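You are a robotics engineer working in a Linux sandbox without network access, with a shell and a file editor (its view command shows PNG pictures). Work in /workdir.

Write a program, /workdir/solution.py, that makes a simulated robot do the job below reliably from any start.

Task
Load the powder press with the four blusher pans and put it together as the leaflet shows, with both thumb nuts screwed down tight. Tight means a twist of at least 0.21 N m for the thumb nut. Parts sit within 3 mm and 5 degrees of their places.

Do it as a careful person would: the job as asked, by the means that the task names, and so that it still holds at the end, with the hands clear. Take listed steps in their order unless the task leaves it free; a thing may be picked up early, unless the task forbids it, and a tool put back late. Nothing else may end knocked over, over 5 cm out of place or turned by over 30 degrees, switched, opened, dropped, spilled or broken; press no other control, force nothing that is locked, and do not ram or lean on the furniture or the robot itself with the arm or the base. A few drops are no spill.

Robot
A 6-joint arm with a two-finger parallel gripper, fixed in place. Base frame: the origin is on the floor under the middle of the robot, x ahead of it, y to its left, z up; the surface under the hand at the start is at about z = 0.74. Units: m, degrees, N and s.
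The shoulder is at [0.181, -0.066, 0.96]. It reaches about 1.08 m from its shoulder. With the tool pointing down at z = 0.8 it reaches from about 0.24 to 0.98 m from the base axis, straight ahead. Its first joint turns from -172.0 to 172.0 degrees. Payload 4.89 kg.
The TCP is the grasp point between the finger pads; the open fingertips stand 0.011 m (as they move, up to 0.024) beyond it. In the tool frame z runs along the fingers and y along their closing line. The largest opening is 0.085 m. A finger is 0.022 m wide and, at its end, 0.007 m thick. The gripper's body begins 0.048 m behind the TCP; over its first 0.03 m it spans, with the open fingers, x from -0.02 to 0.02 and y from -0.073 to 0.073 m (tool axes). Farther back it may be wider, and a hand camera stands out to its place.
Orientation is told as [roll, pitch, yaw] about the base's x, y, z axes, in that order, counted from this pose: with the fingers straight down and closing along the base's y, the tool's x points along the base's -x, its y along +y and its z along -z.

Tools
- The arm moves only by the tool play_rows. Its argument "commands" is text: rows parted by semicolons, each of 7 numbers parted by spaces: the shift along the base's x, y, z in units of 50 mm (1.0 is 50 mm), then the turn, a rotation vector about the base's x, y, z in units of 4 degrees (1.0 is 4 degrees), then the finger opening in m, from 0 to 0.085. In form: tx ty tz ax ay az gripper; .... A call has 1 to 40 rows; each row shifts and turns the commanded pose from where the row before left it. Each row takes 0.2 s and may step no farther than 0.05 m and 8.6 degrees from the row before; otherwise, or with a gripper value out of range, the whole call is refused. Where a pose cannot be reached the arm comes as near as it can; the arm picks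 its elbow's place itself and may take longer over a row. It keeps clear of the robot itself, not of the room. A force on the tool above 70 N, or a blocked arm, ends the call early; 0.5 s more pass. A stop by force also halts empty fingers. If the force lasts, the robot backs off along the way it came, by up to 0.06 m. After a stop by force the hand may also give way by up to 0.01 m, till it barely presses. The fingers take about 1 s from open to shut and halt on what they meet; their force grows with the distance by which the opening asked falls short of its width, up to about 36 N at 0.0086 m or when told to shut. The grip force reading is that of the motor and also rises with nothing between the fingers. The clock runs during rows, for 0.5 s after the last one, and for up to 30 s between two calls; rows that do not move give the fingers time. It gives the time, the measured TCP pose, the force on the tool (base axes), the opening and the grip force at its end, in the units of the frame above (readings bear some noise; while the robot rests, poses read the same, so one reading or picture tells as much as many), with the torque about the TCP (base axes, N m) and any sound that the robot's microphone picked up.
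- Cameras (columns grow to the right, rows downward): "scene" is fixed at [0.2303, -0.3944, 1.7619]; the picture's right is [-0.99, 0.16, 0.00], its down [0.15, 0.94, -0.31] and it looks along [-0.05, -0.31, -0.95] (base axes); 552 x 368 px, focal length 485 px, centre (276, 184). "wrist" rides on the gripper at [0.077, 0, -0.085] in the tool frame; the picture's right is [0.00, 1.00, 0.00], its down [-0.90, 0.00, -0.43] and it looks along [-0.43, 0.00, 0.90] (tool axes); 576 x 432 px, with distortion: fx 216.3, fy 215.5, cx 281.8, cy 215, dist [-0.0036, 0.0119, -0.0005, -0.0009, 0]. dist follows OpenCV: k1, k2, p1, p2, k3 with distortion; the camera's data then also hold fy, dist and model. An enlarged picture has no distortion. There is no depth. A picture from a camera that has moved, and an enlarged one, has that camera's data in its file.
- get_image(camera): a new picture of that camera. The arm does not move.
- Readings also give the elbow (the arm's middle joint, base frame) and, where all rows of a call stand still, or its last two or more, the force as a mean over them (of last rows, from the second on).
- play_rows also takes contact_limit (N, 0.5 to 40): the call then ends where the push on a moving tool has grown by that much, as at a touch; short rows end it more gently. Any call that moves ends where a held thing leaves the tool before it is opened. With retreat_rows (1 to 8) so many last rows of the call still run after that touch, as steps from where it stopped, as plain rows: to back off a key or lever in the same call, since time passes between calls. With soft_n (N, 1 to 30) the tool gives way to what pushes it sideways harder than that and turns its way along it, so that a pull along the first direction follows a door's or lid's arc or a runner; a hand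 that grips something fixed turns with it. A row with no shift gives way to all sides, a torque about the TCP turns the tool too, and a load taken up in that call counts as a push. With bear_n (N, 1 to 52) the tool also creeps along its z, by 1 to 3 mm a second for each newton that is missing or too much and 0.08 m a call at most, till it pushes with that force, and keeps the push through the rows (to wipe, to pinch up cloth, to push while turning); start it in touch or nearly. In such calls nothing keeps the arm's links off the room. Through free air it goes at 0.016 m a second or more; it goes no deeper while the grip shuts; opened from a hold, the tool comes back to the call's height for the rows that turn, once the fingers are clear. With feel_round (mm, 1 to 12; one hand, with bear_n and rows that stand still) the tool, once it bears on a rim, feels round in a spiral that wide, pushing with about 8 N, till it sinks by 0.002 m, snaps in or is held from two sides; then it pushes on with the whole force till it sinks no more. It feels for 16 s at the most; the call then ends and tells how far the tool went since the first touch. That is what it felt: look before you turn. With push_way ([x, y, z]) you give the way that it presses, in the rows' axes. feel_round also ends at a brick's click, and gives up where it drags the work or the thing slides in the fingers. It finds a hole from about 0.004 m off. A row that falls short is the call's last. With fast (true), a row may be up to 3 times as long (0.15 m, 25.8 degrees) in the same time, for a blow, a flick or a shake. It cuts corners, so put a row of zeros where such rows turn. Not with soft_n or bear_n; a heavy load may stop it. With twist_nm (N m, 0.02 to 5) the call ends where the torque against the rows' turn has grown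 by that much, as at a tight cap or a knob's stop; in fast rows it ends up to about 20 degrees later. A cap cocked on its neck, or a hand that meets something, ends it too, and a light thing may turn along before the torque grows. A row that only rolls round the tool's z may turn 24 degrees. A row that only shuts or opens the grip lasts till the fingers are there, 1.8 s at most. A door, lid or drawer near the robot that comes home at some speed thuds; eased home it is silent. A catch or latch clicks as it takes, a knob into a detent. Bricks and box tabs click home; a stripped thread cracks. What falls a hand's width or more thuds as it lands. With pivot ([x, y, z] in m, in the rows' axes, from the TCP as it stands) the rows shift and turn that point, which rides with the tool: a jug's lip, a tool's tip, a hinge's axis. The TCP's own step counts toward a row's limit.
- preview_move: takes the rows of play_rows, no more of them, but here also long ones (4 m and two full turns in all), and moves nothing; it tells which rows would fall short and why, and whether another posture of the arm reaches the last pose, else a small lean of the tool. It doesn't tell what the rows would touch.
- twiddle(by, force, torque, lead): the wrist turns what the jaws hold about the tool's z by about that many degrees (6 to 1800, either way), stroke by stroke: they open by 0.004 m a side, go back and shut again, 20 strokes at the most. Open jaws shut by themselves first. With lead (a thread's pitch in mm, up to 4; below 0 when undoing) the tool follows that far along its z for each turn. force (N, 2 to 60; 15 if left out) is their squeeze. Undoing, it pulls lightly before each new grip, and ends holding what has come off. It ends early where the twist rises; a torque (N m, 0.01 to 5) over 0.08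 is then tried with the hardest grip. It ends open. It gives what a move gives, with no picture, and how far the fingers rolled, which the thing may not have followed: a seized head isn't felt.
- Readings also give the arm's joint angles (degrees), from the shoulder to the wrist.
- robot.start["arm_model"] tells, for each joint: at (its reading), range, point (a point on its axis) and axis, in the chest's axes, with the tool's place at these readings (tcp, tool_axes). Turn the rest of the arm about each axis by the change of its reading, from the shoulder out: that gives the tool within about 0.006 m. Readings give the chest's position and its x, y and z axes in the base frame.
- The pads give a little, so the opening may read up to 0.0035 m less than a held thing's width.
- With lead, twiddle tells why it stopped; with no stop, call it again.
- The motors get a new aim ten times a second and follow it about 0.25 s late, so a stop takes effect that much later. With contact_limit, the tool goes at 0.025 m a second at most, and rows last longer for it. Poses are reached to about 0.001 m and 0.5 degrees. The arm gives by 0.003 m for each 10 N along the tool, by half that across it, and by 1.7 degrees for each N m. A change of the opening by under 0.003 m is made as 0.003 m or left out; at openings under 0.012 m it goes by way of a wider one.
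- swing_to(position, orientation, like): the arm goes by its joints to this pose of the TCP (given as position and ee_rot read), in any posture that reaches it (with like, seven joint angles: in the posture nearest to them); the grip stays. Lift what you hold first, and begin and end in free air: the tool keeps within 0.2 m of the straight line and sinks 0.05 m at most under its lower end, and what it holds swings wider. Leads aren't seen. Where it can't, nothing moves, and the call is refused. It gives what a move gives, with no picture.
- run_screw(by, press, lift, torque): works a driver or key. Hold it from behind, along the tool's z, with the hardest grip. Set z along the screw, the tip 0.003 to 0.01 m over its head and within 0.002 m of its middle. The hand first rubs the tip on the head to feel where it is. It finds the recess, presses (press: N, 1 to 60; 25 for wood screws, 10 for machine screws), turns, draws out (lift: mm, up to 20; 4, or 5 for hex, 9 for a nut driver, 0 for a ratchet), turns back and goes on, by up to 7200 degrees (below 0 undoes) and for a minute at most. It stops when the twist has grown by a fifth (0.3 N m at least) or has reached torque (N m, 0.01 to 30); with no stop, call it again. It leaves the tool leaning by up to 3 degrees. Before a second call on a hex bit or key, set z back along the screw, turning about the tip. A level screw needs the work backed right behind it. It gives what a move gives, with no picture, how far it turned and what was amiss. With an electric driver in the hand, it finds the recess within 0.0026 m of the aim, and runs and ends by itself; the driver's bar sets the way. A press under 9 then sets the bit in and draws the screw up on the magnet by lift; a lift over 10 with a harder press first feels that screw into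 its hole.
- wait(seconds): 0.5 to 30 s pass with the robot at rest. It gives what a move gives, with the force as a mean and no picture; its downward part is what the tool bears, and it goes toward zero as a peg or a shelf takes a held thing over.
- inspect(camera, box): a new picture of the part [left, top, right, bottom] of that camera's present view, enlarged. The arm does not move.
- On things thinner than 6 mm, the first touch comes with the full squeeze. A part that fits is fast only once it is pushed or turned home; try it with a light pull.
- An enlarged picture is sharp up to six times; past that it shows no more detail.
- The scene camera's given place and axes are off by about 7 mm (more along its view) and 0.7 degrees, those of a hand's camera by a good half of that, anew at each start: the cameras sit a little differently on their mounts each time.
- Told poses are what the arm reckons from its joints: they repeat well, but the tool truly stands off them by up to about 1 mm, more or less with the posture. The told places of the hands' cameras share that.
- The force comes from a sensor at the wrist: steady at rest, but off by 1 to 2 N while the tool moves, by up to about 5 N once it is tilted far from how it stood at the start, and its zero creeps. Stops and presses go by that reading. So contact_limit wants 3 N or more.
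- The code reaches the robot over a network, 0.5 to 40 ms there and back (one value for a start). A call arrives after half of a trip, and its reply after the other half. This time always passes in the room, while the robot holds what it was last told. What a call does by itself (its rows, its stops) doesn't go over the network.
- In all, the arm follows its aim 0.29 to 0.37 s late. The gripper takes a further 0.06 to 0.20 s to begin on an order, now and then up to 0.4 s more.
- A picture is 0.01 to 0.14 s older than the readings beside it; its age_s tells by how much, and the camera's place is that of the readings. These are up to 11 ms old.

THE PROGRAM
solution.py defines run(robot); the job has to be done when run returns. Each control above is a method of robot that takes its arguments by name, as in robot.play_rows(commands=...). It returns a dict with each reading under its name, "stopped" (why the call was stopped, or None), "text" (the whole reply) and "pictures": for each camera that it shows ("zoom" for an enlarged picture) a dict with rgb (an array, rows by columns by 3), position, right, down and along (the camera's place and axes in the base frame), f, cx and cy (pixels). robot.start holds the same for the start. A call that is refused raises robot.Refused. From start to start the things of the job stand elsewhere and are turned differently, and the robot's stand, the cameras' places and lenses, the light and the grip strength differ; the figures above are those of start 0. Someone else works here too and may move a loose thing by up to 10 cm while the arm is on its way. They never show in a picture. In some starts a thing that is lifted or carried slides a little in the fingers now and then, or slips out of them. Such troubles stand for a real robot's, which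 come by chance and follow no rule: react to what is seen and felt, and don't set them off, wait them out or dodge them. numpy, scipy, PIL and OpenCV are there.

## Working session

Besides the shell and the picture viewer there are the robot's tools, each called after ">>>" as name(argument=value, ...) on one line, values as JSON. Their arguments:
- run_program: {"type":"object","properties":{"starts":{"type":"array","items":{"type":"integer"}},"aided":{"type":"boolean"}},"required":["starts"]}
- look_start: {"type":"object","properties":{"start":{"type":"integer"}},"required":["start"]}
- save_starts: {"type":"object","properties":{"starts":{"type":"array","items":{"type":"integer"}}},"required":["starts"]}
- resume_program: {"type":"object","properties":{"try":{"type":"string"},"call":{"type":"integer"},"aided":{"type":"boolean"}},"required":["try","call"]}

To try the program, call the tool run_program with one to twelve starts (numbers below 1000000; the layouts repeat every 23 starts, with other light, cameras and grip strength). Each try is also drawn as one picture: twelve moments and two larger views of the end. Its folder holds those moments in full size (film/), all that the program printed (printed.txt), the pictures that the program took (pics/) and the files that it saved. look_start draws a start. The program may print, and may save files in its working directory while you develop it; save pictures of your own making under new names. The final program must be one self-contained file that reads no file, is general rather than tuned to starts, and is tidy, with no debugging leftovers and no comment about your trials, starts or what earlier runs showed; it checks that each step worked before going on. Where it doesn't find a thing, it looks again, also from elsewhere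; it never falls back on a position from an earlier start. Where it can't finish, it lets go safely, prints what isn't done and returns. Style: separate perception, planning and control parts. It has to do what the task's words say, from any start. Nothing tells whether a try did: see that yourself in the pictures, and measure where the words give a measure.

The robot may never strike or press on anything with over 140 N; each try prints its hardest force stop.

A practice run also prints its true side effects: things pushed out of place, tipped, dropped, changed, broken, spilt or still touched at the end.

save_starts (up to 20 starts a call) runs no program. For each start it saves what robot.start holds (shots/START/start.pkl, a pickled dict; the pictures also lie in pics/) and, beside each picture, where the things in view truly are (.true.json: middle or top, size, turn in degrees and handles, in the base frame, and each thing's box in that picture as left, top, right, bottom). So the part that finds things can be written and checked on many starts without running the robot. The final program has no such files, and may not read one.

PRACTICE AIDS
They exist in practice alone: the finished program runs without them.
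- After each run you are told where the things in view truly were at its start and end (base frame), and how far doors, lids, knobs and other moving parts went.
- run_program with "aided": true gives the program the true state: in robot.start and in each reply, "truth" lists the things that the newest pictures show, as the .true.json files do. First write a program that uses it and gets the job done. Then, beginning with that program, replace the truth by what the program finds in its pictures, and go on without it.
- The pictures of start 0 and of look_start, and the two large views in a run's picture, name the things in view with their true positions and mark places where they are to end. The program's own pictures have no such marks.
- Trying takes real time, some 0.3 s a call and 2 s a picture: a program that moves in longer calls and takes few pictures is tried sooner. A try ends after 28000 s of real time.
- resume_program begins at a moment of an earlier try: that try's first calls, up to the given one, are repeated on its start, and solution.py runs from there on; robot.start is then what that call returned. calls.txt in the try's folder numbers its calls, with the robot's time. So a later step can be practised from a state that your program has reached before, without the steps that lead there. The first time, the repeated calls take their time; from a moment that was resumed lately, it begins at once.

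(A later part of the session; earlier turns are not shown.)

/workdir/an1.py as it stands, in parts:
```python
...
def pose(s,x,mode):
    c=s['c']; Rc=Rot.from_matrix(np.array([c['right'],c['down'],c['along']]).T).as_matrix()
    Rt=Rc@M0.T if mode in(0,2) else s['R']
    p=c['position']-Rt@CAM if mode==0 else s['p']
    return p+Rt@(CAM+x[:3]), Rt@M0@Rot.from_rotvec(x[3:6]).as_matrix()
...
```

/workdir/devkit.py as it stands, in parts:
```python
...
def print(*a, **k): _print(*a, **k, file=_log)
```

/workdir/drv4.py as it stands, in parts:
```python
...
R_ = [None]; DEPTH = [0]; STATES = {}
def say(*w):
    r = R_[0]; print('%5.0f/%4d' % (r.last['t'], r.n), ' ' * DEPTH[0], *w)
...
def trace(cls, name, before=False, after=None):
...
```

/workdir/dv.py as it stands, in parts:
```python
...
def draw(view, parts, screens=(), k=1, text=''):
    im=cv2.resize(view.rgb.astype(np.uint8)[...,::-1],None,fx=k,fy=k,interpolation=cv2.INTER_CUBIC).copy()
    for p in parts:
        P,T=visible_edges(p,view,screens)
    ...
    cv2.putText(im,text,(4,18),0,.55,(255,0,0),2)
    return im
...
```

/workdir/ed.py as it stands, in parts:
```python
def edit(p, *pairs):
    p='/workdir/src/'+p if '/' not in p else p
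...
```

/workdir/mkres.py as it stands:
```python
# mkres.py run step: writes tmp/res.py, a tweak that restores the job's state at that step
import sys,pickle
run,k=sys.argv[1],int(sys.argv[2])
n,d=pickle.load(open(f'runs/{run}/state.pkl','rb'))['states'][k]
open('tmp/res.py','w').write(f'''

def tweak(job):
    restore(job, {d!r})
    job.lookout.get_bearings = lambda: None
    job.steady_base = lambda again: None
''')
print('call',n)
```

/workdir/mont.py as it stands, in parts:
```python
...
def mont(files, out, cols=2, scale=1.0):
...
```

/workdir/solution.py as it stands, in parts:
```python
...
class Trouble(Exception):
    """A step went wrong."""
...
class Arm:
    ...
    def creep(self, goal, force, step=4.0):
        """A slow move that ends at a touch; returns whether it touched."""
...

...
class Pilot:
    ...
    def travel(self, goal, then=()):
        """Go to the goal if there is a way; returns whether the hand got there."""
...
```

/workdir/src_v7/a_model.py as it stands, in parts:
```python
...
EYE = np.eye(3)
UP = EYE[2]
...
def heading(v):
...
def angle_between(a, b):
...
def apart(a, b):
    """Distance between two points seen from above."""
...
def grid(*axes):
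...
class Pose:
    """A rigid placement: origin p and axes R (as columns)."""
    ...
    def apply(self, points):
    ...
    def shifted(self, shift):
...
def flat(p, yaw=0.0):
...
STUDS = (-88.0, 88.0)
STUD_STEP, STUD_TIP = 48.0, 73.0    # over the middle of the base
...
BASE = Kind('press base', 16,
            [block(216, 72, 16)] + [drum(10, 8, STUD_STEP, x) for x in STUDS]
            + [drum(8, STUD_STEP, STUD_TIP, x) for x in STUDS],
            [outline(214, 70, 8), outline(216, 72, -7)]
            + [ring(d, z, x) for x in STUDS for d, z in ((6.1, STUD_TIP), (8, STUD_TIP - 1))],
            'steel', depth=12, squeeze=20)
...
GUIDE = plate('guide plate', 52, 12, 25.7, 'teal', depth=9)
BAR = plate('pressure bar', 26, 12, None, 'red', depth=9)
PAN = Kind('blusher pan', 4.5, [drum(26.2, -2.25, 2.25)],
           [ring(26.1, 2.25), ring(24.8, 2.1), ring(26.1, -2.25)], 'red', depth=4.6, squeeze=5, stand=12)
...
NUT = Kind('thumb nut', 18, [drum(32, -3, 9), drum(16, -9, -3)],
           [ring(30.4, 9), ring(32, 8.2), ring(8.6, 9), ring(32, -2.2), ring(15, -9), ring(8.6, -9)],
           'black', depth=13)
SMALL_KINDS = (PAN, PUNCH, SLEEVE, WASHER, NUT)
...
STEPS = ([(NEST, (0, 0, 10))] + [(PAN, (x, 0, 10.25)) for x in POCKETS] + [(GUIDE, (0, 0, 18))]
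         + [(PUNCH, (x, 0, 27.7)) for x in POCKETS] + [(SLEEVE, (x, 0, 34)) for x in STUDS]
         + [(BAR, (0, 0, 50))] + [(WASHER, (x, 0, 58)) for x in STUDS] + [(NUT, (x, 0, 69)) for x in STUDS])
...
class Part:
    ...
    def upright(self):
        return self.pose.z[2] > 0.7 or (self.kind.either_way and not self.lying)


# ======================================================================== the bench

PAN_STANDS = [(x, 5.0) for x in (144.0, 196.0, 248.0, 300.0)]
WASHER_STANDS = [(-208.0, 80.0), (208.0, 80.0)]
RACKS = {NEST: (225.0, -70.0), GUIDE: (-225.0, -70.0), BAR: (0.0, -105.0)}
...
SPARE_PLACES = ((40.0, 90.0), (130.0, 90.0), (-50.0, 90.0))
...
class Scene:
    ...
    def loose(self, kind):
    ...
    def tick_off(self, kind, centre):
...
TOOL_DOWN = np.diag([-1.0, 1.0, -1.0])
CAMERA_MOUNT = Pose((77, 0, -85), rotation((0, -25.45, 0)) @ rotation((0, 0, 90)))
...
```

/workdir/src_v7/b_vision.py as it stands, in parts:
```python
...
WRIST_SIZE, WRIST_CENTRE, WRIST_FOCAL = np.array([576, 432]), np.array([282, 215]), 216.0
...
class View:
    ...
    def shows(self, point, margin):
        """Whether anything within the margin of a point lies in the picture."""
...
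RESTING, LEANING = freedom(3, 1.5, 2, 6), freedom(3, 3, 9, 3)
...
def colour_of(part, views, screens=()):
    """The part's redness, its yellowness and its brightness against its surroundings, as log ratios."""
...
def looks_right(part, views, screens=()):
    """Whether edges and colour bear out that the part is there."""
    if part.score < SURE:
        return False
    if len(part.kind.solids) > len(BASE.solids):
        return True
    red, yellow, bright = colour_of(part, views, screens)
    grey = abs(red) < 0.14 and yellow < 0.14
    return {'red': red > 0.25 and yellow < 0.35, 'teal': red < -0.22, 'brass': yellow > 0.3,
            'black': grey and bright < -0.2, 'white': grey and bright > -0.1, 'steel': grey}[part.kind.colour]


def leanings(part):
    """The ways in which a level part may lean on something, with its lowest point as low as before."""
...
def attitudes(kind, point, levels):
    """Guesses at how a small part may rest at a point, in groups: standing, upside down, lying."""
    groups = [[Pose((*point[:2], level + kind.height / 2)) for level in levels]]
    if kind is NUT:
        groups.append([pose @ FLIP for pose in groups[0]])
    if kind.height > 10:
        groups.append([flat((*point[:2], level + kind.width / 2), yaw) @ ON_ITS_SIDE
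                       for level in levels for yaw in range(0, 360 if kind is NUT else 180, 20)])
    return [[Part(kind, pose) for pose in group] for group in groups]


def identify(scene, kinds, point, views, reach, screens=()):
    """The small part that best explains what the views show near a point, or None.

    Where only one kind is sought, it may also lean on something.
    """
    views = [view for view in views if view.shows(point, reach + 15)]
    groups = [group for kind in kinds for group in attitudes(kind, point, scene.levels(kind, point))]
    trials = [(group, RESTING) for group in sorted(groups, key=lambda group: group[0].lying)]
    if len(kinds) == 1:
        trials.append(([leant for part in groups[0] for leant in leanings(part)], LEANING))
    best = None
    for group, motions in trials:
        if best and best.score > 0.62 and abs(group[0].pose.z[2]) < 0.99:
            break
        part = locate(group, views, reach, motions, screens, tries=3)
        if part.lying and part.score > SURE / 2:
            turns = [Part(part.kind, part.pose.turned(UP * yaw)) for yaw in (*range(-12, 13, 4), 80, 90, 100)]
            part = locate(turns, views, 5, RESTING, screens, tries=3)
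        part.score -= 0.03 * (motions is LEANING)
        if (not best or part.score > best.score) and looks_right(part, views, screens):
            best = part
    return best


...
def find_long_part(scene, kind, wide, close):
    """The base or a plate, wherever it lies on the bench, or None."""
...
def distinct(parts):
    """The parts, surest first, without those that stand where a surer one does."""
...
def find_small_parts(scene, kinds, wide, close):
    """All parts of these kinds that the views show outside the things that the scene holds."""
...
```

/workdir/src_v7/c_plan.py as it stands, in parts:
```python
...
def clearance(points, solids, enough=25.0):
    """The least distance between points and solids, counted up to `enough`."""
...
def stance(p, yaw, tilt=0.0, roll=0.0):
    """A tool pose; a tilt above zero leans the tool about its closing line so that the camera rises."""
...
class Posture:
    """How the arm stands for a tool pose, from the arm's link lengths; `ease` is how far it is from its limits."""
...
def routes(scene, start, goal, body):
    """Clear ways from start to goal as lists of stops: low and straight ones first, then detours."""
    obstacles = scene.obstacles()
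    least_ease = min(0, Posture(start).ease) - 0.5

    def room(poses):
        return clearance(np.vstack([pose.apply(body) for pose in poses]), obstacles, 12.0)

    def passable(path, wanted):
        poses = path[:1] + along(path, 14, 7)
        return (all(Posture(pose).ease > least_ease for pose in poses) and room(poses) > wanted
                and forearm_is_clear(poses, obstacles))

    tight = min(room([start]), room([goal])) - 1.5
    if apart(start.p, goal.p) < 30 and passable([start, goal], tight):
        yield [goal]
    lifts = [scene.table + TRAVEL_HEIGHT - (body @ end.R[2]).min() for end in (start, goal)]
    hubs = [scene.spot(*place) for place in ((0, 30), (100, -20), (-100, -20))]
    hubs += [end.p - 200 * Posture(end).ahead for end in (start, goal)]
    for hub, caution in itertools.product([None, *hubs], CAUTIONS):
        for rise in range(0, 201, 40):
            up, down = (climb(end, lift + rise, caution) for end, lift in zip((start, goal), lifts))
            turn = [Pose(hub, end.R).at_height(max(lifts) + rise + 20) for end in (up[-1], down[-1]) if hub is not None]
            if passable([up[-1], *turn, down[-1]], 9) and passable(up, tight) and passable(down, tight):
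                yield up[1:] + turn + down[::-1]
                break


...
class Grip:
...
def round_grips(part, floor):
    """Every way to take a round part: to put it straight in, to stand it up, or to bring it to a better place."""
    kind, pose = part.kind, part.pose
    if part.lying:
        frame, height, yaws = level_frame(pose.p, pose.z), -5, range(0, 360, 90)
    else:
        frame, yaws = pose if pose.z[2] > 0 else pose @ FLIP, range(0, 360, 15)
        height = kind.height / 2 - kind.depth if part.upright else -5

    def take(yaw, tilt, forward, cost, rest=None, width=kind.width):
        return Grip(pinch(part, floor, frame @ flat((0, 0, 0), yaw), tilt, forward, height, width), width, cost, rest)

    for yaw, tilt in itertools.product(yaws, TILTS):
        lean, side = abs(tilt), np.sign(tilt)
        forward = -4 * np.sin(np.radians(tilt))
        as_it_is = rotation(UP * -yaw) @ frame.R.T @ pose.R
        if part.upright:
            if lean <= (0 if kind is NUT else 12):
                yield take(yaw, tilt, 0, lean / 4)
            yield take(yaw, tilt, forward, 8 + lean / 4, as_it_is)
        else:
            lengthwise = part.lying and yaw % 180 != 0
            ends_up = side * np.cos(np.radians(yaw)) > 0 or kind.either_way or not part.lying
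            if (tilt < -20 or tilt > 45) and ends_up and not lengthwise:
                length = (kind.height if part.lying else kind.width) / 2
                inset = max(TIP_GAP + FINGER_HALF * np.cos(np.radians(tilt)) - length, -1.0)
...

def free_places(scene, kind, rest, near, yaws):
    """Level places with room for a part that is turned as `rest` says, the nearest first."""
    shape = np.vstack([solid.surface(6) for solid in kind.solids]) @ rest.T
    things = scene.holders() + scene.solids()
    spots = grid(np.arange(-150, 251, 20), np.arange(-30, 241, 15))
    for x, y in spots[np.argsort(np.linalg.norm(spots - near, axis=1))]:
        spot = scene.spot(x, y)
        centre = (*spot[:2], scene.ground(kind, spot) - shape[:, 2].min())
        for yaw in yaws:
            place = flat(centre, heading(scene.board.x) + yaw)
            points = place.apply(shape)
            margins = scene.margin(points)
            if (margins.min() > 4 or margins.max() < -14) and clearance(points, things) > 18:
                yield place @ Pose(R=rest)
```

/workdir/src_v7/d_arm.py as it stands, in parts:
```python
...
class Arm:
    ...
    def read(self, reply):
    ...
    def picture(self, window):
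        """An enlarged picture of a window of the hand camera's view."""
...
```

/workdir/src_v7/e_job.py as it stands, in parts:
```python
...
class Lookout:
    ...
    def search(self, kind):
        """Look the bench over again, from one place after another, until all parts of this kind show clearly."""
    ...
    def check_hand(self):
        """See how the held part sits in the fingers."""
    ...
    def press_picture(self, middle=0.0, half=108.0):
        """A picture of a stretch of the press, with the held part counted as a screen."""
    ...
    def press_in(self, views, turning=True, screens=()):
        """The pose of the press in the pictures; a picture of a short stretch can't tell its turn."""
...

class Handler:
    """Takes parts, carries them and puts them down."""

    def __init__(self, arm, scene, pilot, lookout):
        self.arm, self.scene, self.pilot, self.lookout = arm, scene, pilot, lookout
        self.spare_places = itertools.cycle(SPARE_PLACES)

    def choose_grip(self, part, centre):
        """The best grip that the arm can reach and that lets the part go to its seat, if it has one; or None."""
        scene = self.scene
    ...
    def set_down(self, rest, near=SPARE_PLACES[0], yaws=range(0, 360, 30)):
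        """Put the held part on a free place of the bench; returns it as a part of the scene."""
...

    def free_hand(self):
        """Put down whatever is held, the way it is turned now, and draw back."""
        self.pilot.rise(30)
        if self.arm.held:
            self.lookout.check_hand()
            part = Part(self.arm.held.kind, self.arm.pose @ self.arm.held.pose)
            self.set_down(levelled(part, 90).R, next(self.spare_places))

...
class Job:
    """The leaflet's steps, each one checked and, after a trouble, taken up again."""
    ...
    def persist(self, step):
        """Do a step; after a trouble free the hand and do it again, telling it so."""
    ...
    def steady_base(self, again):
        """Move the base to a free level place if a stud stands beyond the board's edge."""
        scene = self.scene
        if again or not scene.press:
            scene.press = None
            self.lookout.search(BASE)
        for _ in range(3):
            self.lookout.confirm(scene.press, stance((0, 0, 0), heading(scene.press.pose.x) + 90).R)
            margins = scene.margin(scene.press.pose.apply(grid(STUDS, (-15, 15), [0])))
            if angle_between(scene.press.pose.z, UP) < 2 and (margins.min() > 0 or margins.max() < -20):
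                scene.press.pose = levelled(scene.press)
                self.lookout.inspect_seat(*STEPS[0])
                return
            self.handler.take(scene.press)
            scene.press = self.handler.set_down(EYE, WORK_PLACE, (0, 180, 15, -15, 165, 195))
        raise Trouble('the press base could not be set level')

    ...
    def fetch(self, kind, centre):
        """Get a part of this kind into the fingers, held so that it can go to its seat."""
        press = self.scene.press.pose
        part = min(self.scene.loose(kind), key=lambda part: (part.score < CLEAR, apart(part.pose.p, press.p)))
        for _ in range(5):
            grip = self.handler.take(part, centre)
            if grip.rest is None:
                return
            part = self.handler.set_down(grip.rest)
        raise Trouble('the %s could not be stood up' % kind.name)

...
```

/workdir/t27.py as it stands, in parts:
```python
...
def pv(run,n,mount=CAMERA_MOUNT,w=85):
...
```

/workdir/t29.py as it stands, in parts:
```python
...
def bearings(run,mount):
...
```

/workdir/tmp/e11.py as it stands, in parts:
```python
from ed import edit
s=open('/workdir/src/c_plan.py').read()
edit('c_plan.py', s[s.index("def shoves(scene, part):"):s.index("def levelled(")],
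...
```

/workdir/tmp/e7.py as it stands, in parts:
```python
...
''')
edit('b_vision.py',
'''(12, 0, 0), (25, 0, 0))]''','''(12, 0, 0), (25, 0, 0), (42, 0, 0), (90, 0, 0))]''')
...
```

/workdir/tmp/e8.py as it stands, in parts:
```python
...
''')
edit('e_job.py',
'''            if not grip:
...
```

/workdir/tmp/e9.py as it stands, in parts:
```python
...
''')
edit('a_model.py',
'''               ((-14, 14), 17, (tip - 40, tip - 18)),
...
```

```bash
cd /workdir && cat > tmp/e1.py <<'E'
from ed import edit
edit('b_vision.py',
"""    return {'red': red > 0.25 and yellow < 0.35, 'teal': red < -0.22, 'brass': yellow > 0.3,
            'black': grey and bright < -0.2, 'white': grey and bright > -0.1, 'steel': grey}[part.kind.colour]
""",
"""    return {'red': red > 0.25 and yellow < 0.35, 'teal': red < -0.22, 'brass': yellow > 0.3,
            'black': grey and bright < -0.2, 'white': grey and bright > -0.1,
            'steel': grey}['steel' if part.face_down else part.kind.colour]
""",
"""    if kind is NUT:
        groups.append(""",
"""    if not kind.either_way:
        groups.append(""",
"""        trials.append(([leant for part in groups[0] for leant in leanings(part)], LEANING))
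""",
"""        trials += [([leant for part in group for leant in leanings(part)], LEANING)
                   for group in groups if not group[0].lying]
""")
edit('a_model.py',
"""        return self.pose.z[2] > 0.7 or (self.kind.either_way and not self.lying)
""",
"""        return self.pose.z[2] > 0.7 or (self.kind.either_way and not self.lying)

    @property
    def face_down(self):
        \"\"\"Whether this is a pan that shows its metal bottom.\"\"\"
        return self.kind is PAN and self.pose.z[2] < 0
""")
edit('c_plan.py',
"""        for rise in range(0, 201, 40):
""",
"""        for rise in (0, 20, 40, 60, 80, 120, 160, 200):
""",
"""        height = kind.height / 2 - kind.depth if part.upright else -5
""",
"""        height = kind.height / 2 - kind.depth if part.upright or kind is PAN else -5
""",
"""        if part.upright:
            if lean""",
"""        if part.upright or kind is PAN and not part.lying:
            if lean""",
"""def free_places(scene""",
"""def is_workable(base):
    \"\"\"Whether the arm has room to work all round the studs of a base in this pose.\"\"\"
    postures = [Posture(stance(point, 0)) for point in base.apply(grid((-110, 110), (-22, 22), (30, 150)))]
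    return all(posture.headroom > 6 and posture.slack > 12 for posture in postures)


def free_places(scene""",
"""            if (margins.min() > 4 or margins.max() < -14) and clearance(points, things) > 18:
""",
"""            if ((margins.min() > 4 or margins.max() < -14) and clearance(points, things) > 18
                    and (kind is not BASE or is_workable(place))):
""")
edit('e_job.py',
"""        \"\"\"Move the base to a free level place if a stud stands beyond the board's edge.\"\"\"
""",
"""        \"\"\"Move the base to a free level place if a stud stands beyond the board's edge or is hard to reach.\"\"\"
""",
"""            if angle_between(scene.press.pose.z, UP) < 2 and (margins.min() > 0 or margins.max() < -20):
""",
"""            if (angle_between(scene.press.pose.z, UP) < 2 and (margins.min() > 0 or margins.max() < -20)
                    and is_workable(scene.press.pose)):
""",
"""            if grip.rest is None:
                return
            part = self.handler.set_down(grip.rest)
""",
"""            if grip.rest is not None:
                part = self.handler.set_down(grip.rest)
            elif part.face_down:
                self.handler.turn_over()
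                part = self.handler.set_down(EYE)
            else:
                return
""",
"""    def free_hand(self):
""",
"""    def turn_over(self):
        \"\"\"Swivel the held pan half a turn between the finger pads by brushing it past the tip of a stud.\"\"\"
        arm, press = self.arm, self.scene.press.pose
        self.lookout.press_in([self.lookout.press_picture()]) if False else None
        for x, turn in itertools.product(STUDS, (0, 180)):
            tip = flat(press.apply((x, 0, STUD_TIP)), heading(press.x) + turn)
            tools = [tip @ Pose((across, 0, up), TOOL_DOWN) @ Pose(-arm.held.pose.p) for across, up in SWIVEL]
            if self.pilot.travel(tools[0], tools[1:]):
                for tool in tools[1:]:
                    arm.creep(tool, 15)
                arm.held.pose = Pose(arm.held.pose.p, TOOL_DOWN)
                self.lookout.check_hand()
                return
        raise Trouble('the arm finds no way to turn the %s over' % PAN.name)

    def free_hand(self):
""",
"""class Handler:
""",
"""# The way of a pan's middle, sideways and upward from a stud's tip, that raises one edge and carries the other round.
SWIVEL = ((-11, 18), (-11, -12), (-11, 18), (20, 18), (20, 8), (-11, 8), (-11, 2.5), (-11, 18))


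class Handler:
""")
edit('e_job.py', "        self.lookout.press_in([self.lookout.press_picture()]) if False else None\n", "")
E
PYTHONPATH=. python3 tmp/e1.py && ./build.sh && awk 'length>120' solution.py; cat t27.py; sed -n 244,330p runs/036_start19/calls.txt | grep -n inspect | tr '\n' ' '; ls runs/036_start19/pics | sed -n 100,140p | tr '\n' ' '
```

```text
exec(open('dv.py').read())
import json
for s in (0,12,13,14,15,16,17):
    try: st=pickle.load(open(f'shots/{s}/start.pkl','rb'))
    except Exception: continue
    c=st['pictures']['wrist']; a=Arm.__new__(Arm); a.read(st)
    m=a.pose.inverse()@Pose(1000*np.array(c['position']),camera_axes(c))
    print(s,m.p,rotation_vector(m.R@CAMERA_MOUNT.R.T),c['f'],c['fy'],c['cx'],c['cy'],c['dist'])
def pv(run,n,mount=CAMERA_MOUNT,w=85):
    f=glob.glob(f'runs/{run}/pics/{n:03d}_*.png')[0]; c=json.load(open(f[:-3]+'json')); c['rgb']=cv2.imread(f)[...,::-1]
    tool=Pose(1000*np.array(c['position']),camera_axes(c))@CAMERA_MOUNT.inverse()
    v=View(c,tool@mount,[h.placed(tool) for h in hand_solids(w)[:-2]]); v.tool=tool; return v
if __name__=='__main__':
    run='034_start16'
    views=[pv(run,n) for n in (24,27,31,34,37,41,44,48,51,54)]
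    plate=Part(GUIDE,flat((5,-807,765),180))
    out=calibrate(views,plate); m,p=out
    print('mount',m.p,rotation_vector(m.R@CAMERA_MOUNT.R.T),'plate',p.p,heading(p.x),angle_between(p.z,UP))
    for v in views:
        r=refine(Part(GUIDE,p),[v],freedom(.01,.01,.01,.01)); print('%.2f'%r.score,end=' ')
    print()
    mont([draw(v,[Part(GUIDE,p)]) for v in views],'tmp/a.png',4,0.6)
    V=[pv(run,n,m) for n in (988,991,994)]
    nut=Part(NUT,flat((318,-632,758)))
    for vs in ([V[0]],[V[1]],[V[2]],V[:2],V):
        r=locate([nut],vs,10,RESTING); print(r.pose.p,'%.2f'%r.score,colour_of(r,vs),looks_right(r,vs))
7:250 273.9 s inspect 8:251 273.9 s inspect 9:252 273.9 s inspect 10:253 273.9 s inspect 11:254 273.9 s inspect 12:255 274.0 s inspect 13:256 274.0 s inspect 16:259 276.3 s inspect 17:260 276.3 s inspect 18:261 276.3 s inspect 19:262 276.3 s inspect 20:263 276.4 s inspect 21:264 276.4 s inspect 22:265 276.4 s inspect 25:268 278.1 s inspect 26:269 278.2 s inspect 27:270 278.2 s inspect 28:271 278.2 s inspect 29:272 278.2 s inspect 30:273 278.2 s inspect 31:274 278.3 s inspect 34:277 296.9 s inspect 37:280 298.8 s inspect 38:281 298.8 s inspect 41:284 301.7 s inspect 44:287 303.7 s inspect 45:288 303.7 s inspect 48:291 306.6 s inspect 51:294 308.6 s inspect 52:295 308.6 s inspect 55:298 312.9 s inspect 56:299 312.9 s inspect 57:300 313.0 s inspect 58:301 313.0 s inspect 59:302 313.0 s inspect 60:303 313.0 s inspect 61:304 313.0 s inspect 64:307 315.3 s inspect 65:308 315.4 s inspect 66:309 315.4 s inspect 67:310 315.4 s inspect 68:311 315.4 s inspect 69:312 315.4 s inspect 70:313 315.4 s inspect 73:316 347.4 s inspect 74:317 347.4 s inspect 77:320 352.9 s inspect 78:321 352.9 s inspect 81:324 378.8 s inspect 82:325 378.8 s inspect 85:328 384.4 s inspect 86:329 384.4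 s inspect 174_zoom.png 175_zoom.json 175_zoom.png 176_zoom.json 176_zoom.png 177_zoom.json 177_zoom.png 178_zoom.json 178_zoom.png 179_zoom.json 179_zoom.png 180_zoom.json 180_zoom.png 183_zoom.json 183_zoom.png 184_zoom.json 184_zoom.png 185_zoom.json 185_zoom.png 186_zoom.json 186_zoom.png 187_zoom.json 187_zoom.png 188_zoom.json 188_zoom.png 189_zoom.json 189_zoom.png 192_zoom.json 192_zoom.png 193_zoom.json 193_zoom.png 194_zoom.json 194_zoom.png 195_zoom.json 195_zoom.png 196_zoom.json 196_zoom.png 197_zoom.json 197_zoom.png 198_zoom.json 198_zoom.png 
```

```bash
cd /workdir && cat > tmp/e2.py <<'E'
from ed import edit
edit('e_job.py',
"""        for x, turn in itertools.product(STUDS, (0, 180)):
            tip = flat(press.apply((x, 0, STUD_TIP)), heading(press.x) + turn)
""",
"""        for turn, x in itertools.product((0, 180), STUDS):
            tip = flat(press.apply((x, 0, STUD_TIP)), heading(press.x * x) + turn)
""",
"""                for tool in tools[1:]:
                    arm.creep(tool, 15)
""",
"""                seen = self.lookout.press_in([self.lookout.press_picture(x, 36)], turning=False)
                for tool in tools[1:]:
                    arm.creep(tool.shifted(seen.p - press.p), 15)
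""")
E
PYTHONPATH=. python3 tmp/e2.py && ./build.sh; cat t29.py; ls runs/036_start19/pics | grep png | sed 's/_zoom.png//' | sed -n 1,190p | tr '\n' ' '
```

```text
# replays get_bearings on a run's saved pictures, with the told camera mount put further off
__name__='x'
exec(open('t27.py').read().replace("for s in (0,12,13,14,15,16,17)","for s in ()"))
import re
class FakeArm:
    def __init__(s,run,mount): s.run,s.mount=run,mount
class FakePilot:
    def unflip(s): pass
def bearings(run,mount):
    ns=sorted({int(f.split('/')[-1].split('_')[0]) for f in glob.glob(f'runs/{run}/pics/*zoom.png')})
    c=json.load(open(f'runs/{run}/pics/001_scene.json')); c['rgb']=cv2.imread(f'runs/{run}/pics/001_scene.png')[...,::-1]
    scene=Scene(); arm=FakeArm(run,mount); L=Lookout(arm,scene,FakePilot())
    def bench():
        scene.board=find_board(View(c,Pose(1000*np.array(c['position']),camera_axes(c))),BOARD_TOP_GUESS).pose
        scene.leaflet = block(560, 316, 5).placed(scene.board @ LEAFLET_PLACE)
    def survey(places):
        V=[pv(run,n,arm.mount) for n in ns[:14]]; return [V[0],V[7]],V[1:7]+V[8:14]
    def cal():
        if not scene.loose(GUIDE): raise NotFound('guide')
        plate=scene.loose(GUIDE)[0]; f=calibrate([pv(run,n,arm.mount) for n in ns[14:24]],plate)
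        if not f: raise NotFound('calibration')
        arm.mount,plate.pose=f; return plate
    L.find_bench,L.survey_pictures,L.calibrate_camera=bench,survey,cal
    if SMALL is False: L.note_small_parts=lambda *a:None
    L.get_bearings(); return scene,arm.mount
SMALL=False
rng=np.random.default_rng(int(sys.argv[1]))
for run in sys.argv[2:]:
    sc,true=bearings(run,CAMERA_MOUNT); print(run,'board',sc.board.p,'mount',true.p-CAMERA_MOUNT.p,len(sc.parts),flush=True)
    for dz in (-15,15,-11,11):
        e=np.r_[rng.normal(0,3,2),0]+CAMERA_MOUNT.z*dz; r=rng.normal(0,.45,3)
        try:
            s2,m=bearings(run,true.shifted(e).turned(r)); print('   off',e,r,'board',s2.board.p-sc.board.p,'mount',m.p-true.p,len(s2.parts),flush=True)
        except Trouble as t: print('   off',e,r,'FAIL',t,flush=True)
000_scene.png 000_wrist.png 001_scene.png 005 006 007 008 009 010 011 015 016 017 018 019 020 021 025 028 032 035 038 042 045 049 052 055 059 064 068 076 082 094 097 101 105 110 118 122 125 128 130 132 134 144 147 152 156 164 174 175 176 177 178 179 180 183 184 185 186 187 188 189 192 193 194 195 196 197 198 202 205 206 209 212 213 217 220 221 224 227 228 232 233 234 235 236 237 238 241 242 243 244 245 246 247 252 256 266 275 276 277 278 279 280 281 284 285 286 287 288 289 290 293 294 295 296 297 298 299 303 306 307 310 313 314 317 320 321 325 326 327 328 329 330 331 334 335 336 337 338 339 340 344 345 348 349 353 354 357 358 362 363 366 367 371 372 373 374 375 376 377 380 381 382 383 384 385 386 390 391 392 393 394 395 396 399 400 401 402 403 404 405 408 409 410 411 412 413 414 
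```

```bash
cd /workdir && cat > t33.py <<'E'
import sys; sys.argv=['x','0']
exec(open('t29.py').read())
run='036_start19'
sc,m=bearings(run,CAMERA_MOUNT); print(sc.board.p,[(p.kind.name,p.pose.p) for p in sc.parts])
V=[pv(run,n,m) for n in (*range(275,282),*range(284,291))]
wide,close=[V[0],V[7]],V[1:7]+V[8:14]
sc.press=Part(BASE,sc.press.pose); sc.tick_off(*STEPS[0])
sc.press=find_long_part(sc,sc.press.kind,wide,close); print(sc.press.pose.p,heading(sc.press.pose.x),sc.press.score)
sc.parts=[sc.press]+[find_long_part(sc,k,wide,close) for k in (GUIDE,BAR)]
for kinds in (SMALL_KINDS,[PAN]):
    t=time.time(); F=find_small_parts(sc,list(kinds),wide,close); print('%.0f s'%(time.time()-t))
    for p in distinct(F): print('  ',p.kind.name,p.pose.p,'%.2f'%p.score,'tilt %.0f'%angle_between(p.pose.z,UP),colour_of(p,close))
mont([draw(v,F) for v in close if any(v.shows(p.pose.p,0) for p in F)],'tmp/a.png',3,0.9)
E
python3 t33.py
```

```text
[ 228.34 -742.    744.41] [('press base', array([ 223.68, -656.16,  757.41])), ('nest plate', array([ 453.54, -807.51,  760.92])), ('guide plate', array([   3.41, -806.51,  765.19])), ('pressure bar', array([ 228.32, -841.98,  764.84]))]
[ 220.1  -712.66  756.86] 178.91095900281343 0.6639320842494465
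54 s
   thick washer [ 436.8  -657.63  763.04] 0.74 tilt 0 [0.01 0.02 0.13]
   thick washer [  20.69 -656.8   762.82] 0.72 tilt 0 [0.03 0.02 0.16]
   thumb nut [  73.74 -651.91  757.89] 0.71 tilt 1 [ 0.03  0.02 -0.66]
   thumb nut [ 370.66 -655.49  758.23] 0.67 tilt 2 [ 0.02 -0.   -0.59]
   blusher pan [ 353.16 -720.93  751.8 ] 0.64 tilt 179 [0.02 0.02 0.18]
   punch [ -75.86 -740.51  764.67] 0.61 tilt 1 [0.03 0.05 0.32]
   punch [ -85.96 -612.7   764.43] 0.59 tilt 1 [0.   0.02 0.28]
   punch [  32.87 -731.74  764.54] 0.59 tilt 1 [0.02 0.04 0.33]
   stop sleeve [ 584.97 -571.43  749.62] 0.58 tilt 0 [ 0.2   0.66 -0.5 ]
   stop sleeve [ -35.69 -857.66  759.01] 0.54 tilt 0 [ 0.26  0.7  -0.47]
   blusher pan [ 528.89 -732.94  762.89] 0.54 tilt 3 [ 0.41  0.16 -0.23]
   blusher pan [ 476.18 -731.85  763.62] 0.53 tilt 2 [ 0.39  0.16 -0.21]
   punch [  78.8  -705.87  764.63] 0.53 tilt 1 [0.03 0.04 0.34]
29 s
   blusher pan [ 353.16 -720.93  751.8 ] 0.64 tilt 179 [0.02 0.02 0.18]
   blusher pan [ 528.89 -732.94  762.89] 0.54 tilt 3 [ 0.41  0.16 -0.23]
   blusher pan [ 476.18 -731.85  763.62] 0.53 tilt 2 [ 0.39  0.16 -0.21]
   blusher pan [  77.2  -710.63  750.65] 0.45 tilt 179 [0.05 0.07 0.09]
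   blusher pan [ -86.86 -612.82  752.93] 0.43 tilt 159 [0.04 0.07 0.12]
   blusher pan [ 375.36 -654.21  759.95] 0.42 tilt 144 [ 0.02 -0.01 -0.58]
   blusher pan [ -87.34 -747.27  756.62] 0.40 tilt 157 [0.02 0.05 0.36]
   blusher pan [  28.18 -738.13  750.92] 0.37 tilt 180 [0.06 0.07 0.17]
   blusher pan [  69.06 -650.79  759.71] 0.37 tilt 142 [ 0.03  0.01 -0.64]
```

View /workdir/tmp/a.png

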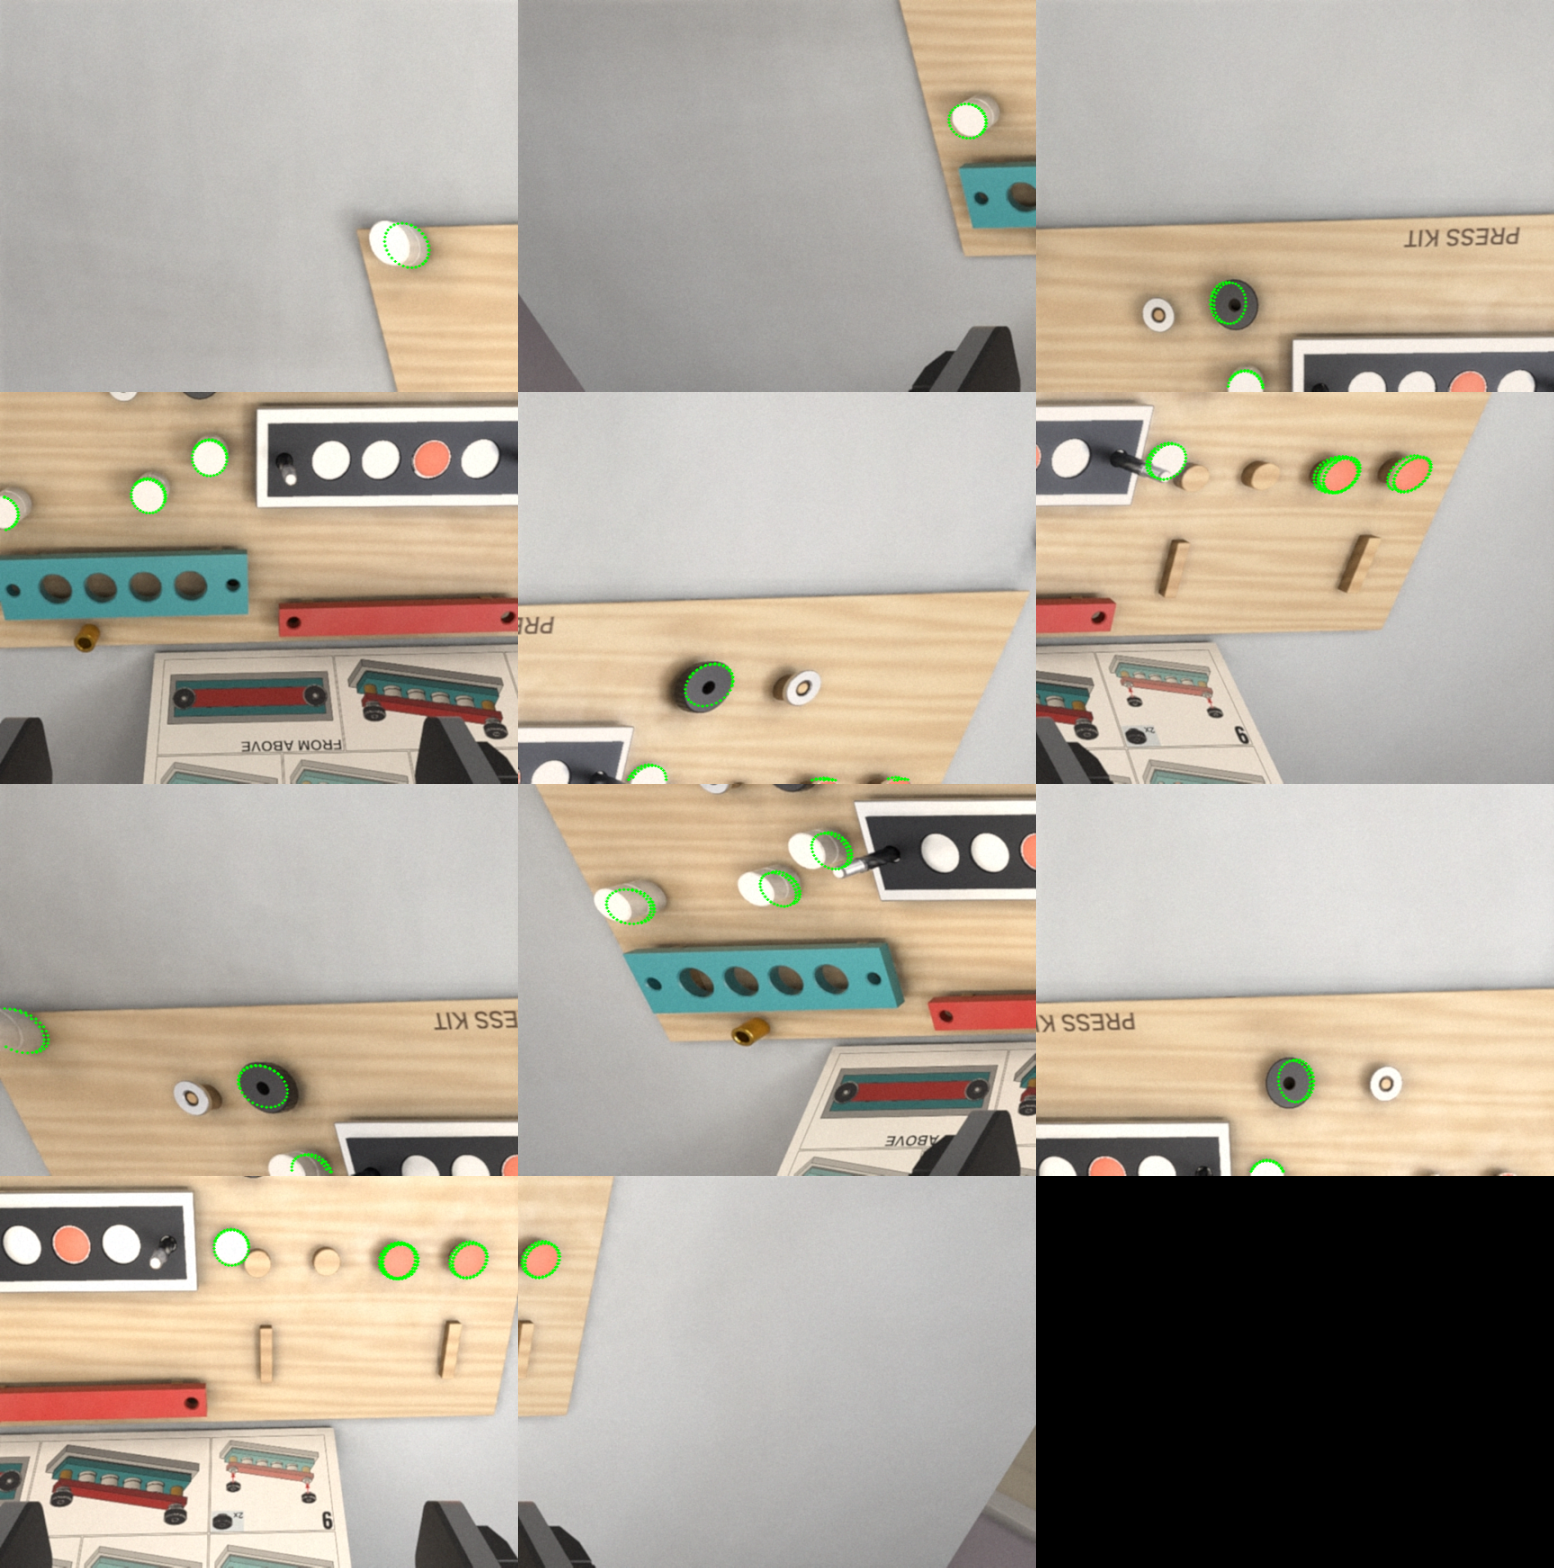

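```bash
cd /workdir && cat > tmp/e3.py <<'E'
from ed import edit
edit('b_vision.py', """        part.score -= 0.03 * (motions is LEANING)
""", """        part.score -= 0.03 * (motions is LEANING) + 0.08 * part.face_down
""")
E
PYTHONPATH=. python3 tmp/e3.py; python3 mkres.py 026_start142 1; grep -n "=== STEP [12] " runs/026_start142/log.txt | head -3
cat > stress2.py <<'E'


def stress(self):
    arm, sc, h = self.arm, self.scene, self.handler
    def truth(): return [(np.round(1000 * np.array(t['centre']), 1), t['tilt']) for t in R_[0].truth if t['name'] == PAN.name]
    def flip(i):
        def step(again):
            if again: self.lookout.search(PAN)
            part = max(sc.loose(PAN), key=lambda p: (p.pose.p[2] > 758, -apart(p.pose.p, sc.press.pose.p)))
            h.take(part, sc.to_do[0][1]); h.turn_over(); say('@@ turned', truth())
            h.set_down(EYE, SPARE_PLACES[i]); arm.picture((0, 0, *WRIST_SIZE)); say('@@ down', truth())
        return step
    for i in range(2): self.persist(flip(i))
    while sc.to_do[0][0] is PAN: self.persist(self.fit_next)
Job.do = stress
trace(Handler, 'turn_over', True)
E
./build.sh devkit.py drv4.py tmp/res.py stress2.py
```

```text
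call 203
100:  252/ 203  === STEP 1 blusher pan  wall 647 cpu 158
116:  284/ 237  === STEP 2 blusher pan  wall 696 cpu 160
```

>>> resume_program(try="026_start142", call=203, aided=true)

```text
start 142: the program ran to its end; ended at 1729 s after 923 calls; force stops 0; side effects: none; picture: runs/038_start142/film.png
truly, at the start (base frame, m): press base middle [0.19, -0.646, 0.788], turned -101.0 degrees; nest plate middle [0.405, -0.807, 0.761], turned 180.0 degrees; guide plate middle [-0.045, -0.807, 0.765], turned 180.0 degrees; pressure bar middle [0.18, -0.842, 0.765], turned 180.0 degrees; blusher pan middle [0.48, -0.732, 0.764], turned -180.0 degrees; punch middle [-0.067, -0.54, 0.755], turned -81.0 degrees; blusher pan middle [0.428, -0.732, 0.764], turned 180.0 degrees; punch middle [-0.135, -0.569, 0.752], turned -179.0 degrees; blusher pan middle [0.376, -0.732, 0.764], turned 180.0 degrees; punch middle [0.087, -0.731, 0.764], turned 20.0 degrees; blusher pan middle [0.324, -0.732, 0.764], turned 180.0 degrees; punch middle [0.085, -0.679, 0.764], turned -36.0 degrees; stop sleeve middle [0.409, -0.541, 0.75], turned 114.0 degrees; thick washer middle [0.388, -0.657, 0.763], turned 180.0 degrees; stop sleeve middle [-0.139, -0.717, 0.759], turned -46.0 degrees; thick washer middle [-0.028, -0.657, 0.763], turned 180.0 degrees
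truly, at the end (base frame, m): press base middle [0.17, -0.542, 0.78], turned -180.0 degrees; nest plate middle [0.17, -0.542, 0.758], turned -180.0 degrees; guide plate middle [-0.046, -0.81, 0.765], turned 180.0 degrees; pressure bar middle [0.18, -0.842, 0.765], turned -180.0 degrees; blusher pan middle [0.48, -0.732, 0.764], turned -180.0 degrees; punch middle [-0.067, -0.54, 0.755], turned -81.0 degrees; blusher pan middle [0.428, -0.732, 0.764], turned -180.0 degrees; punch middle [-0.135, -0.569, 0.752], turned -179.0 degrees; blusher pan middle [0.321, -0.646, 0.752], turned -1.0 degrees; punch middle [0.087, -0.731, 0.764], turned 20.0 degrees; blusher pan middle [0.226, -0.641, 0.752], turned -3.0 degrees; punch middle [0.085, -0.679, 0.764], turned -36.0 degrees; stop sleeve middle [0.409, -0.541, 0.75], turned 114.0 degrees; thick washer middle [0.388, -0.657, 0.763], turned -180.0 degrees; stop sleeve middle [-0.139, -0.717, 0.759], turned -46.0 degrees; thick washer middle [-0.028, -0.657, 0.763], turned -180.0 degrees
left 16 calls 923 previews 195 wall 2450 ['the part slipped out of the fingers', 'again@1', 'the fingers missed the blusher pan', 'again@1', 'the fingers missed the blusher pan', 'again@1', 'the fingers missed the blusher pan', 'again@1', 'the fingers missed the blusher pan', 'again@1', 'the fingers missed the blusher pan', 'again@1', 'the fingers missed the blusher pan', 'again@1', 'the part slipped out of the fingers']
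```

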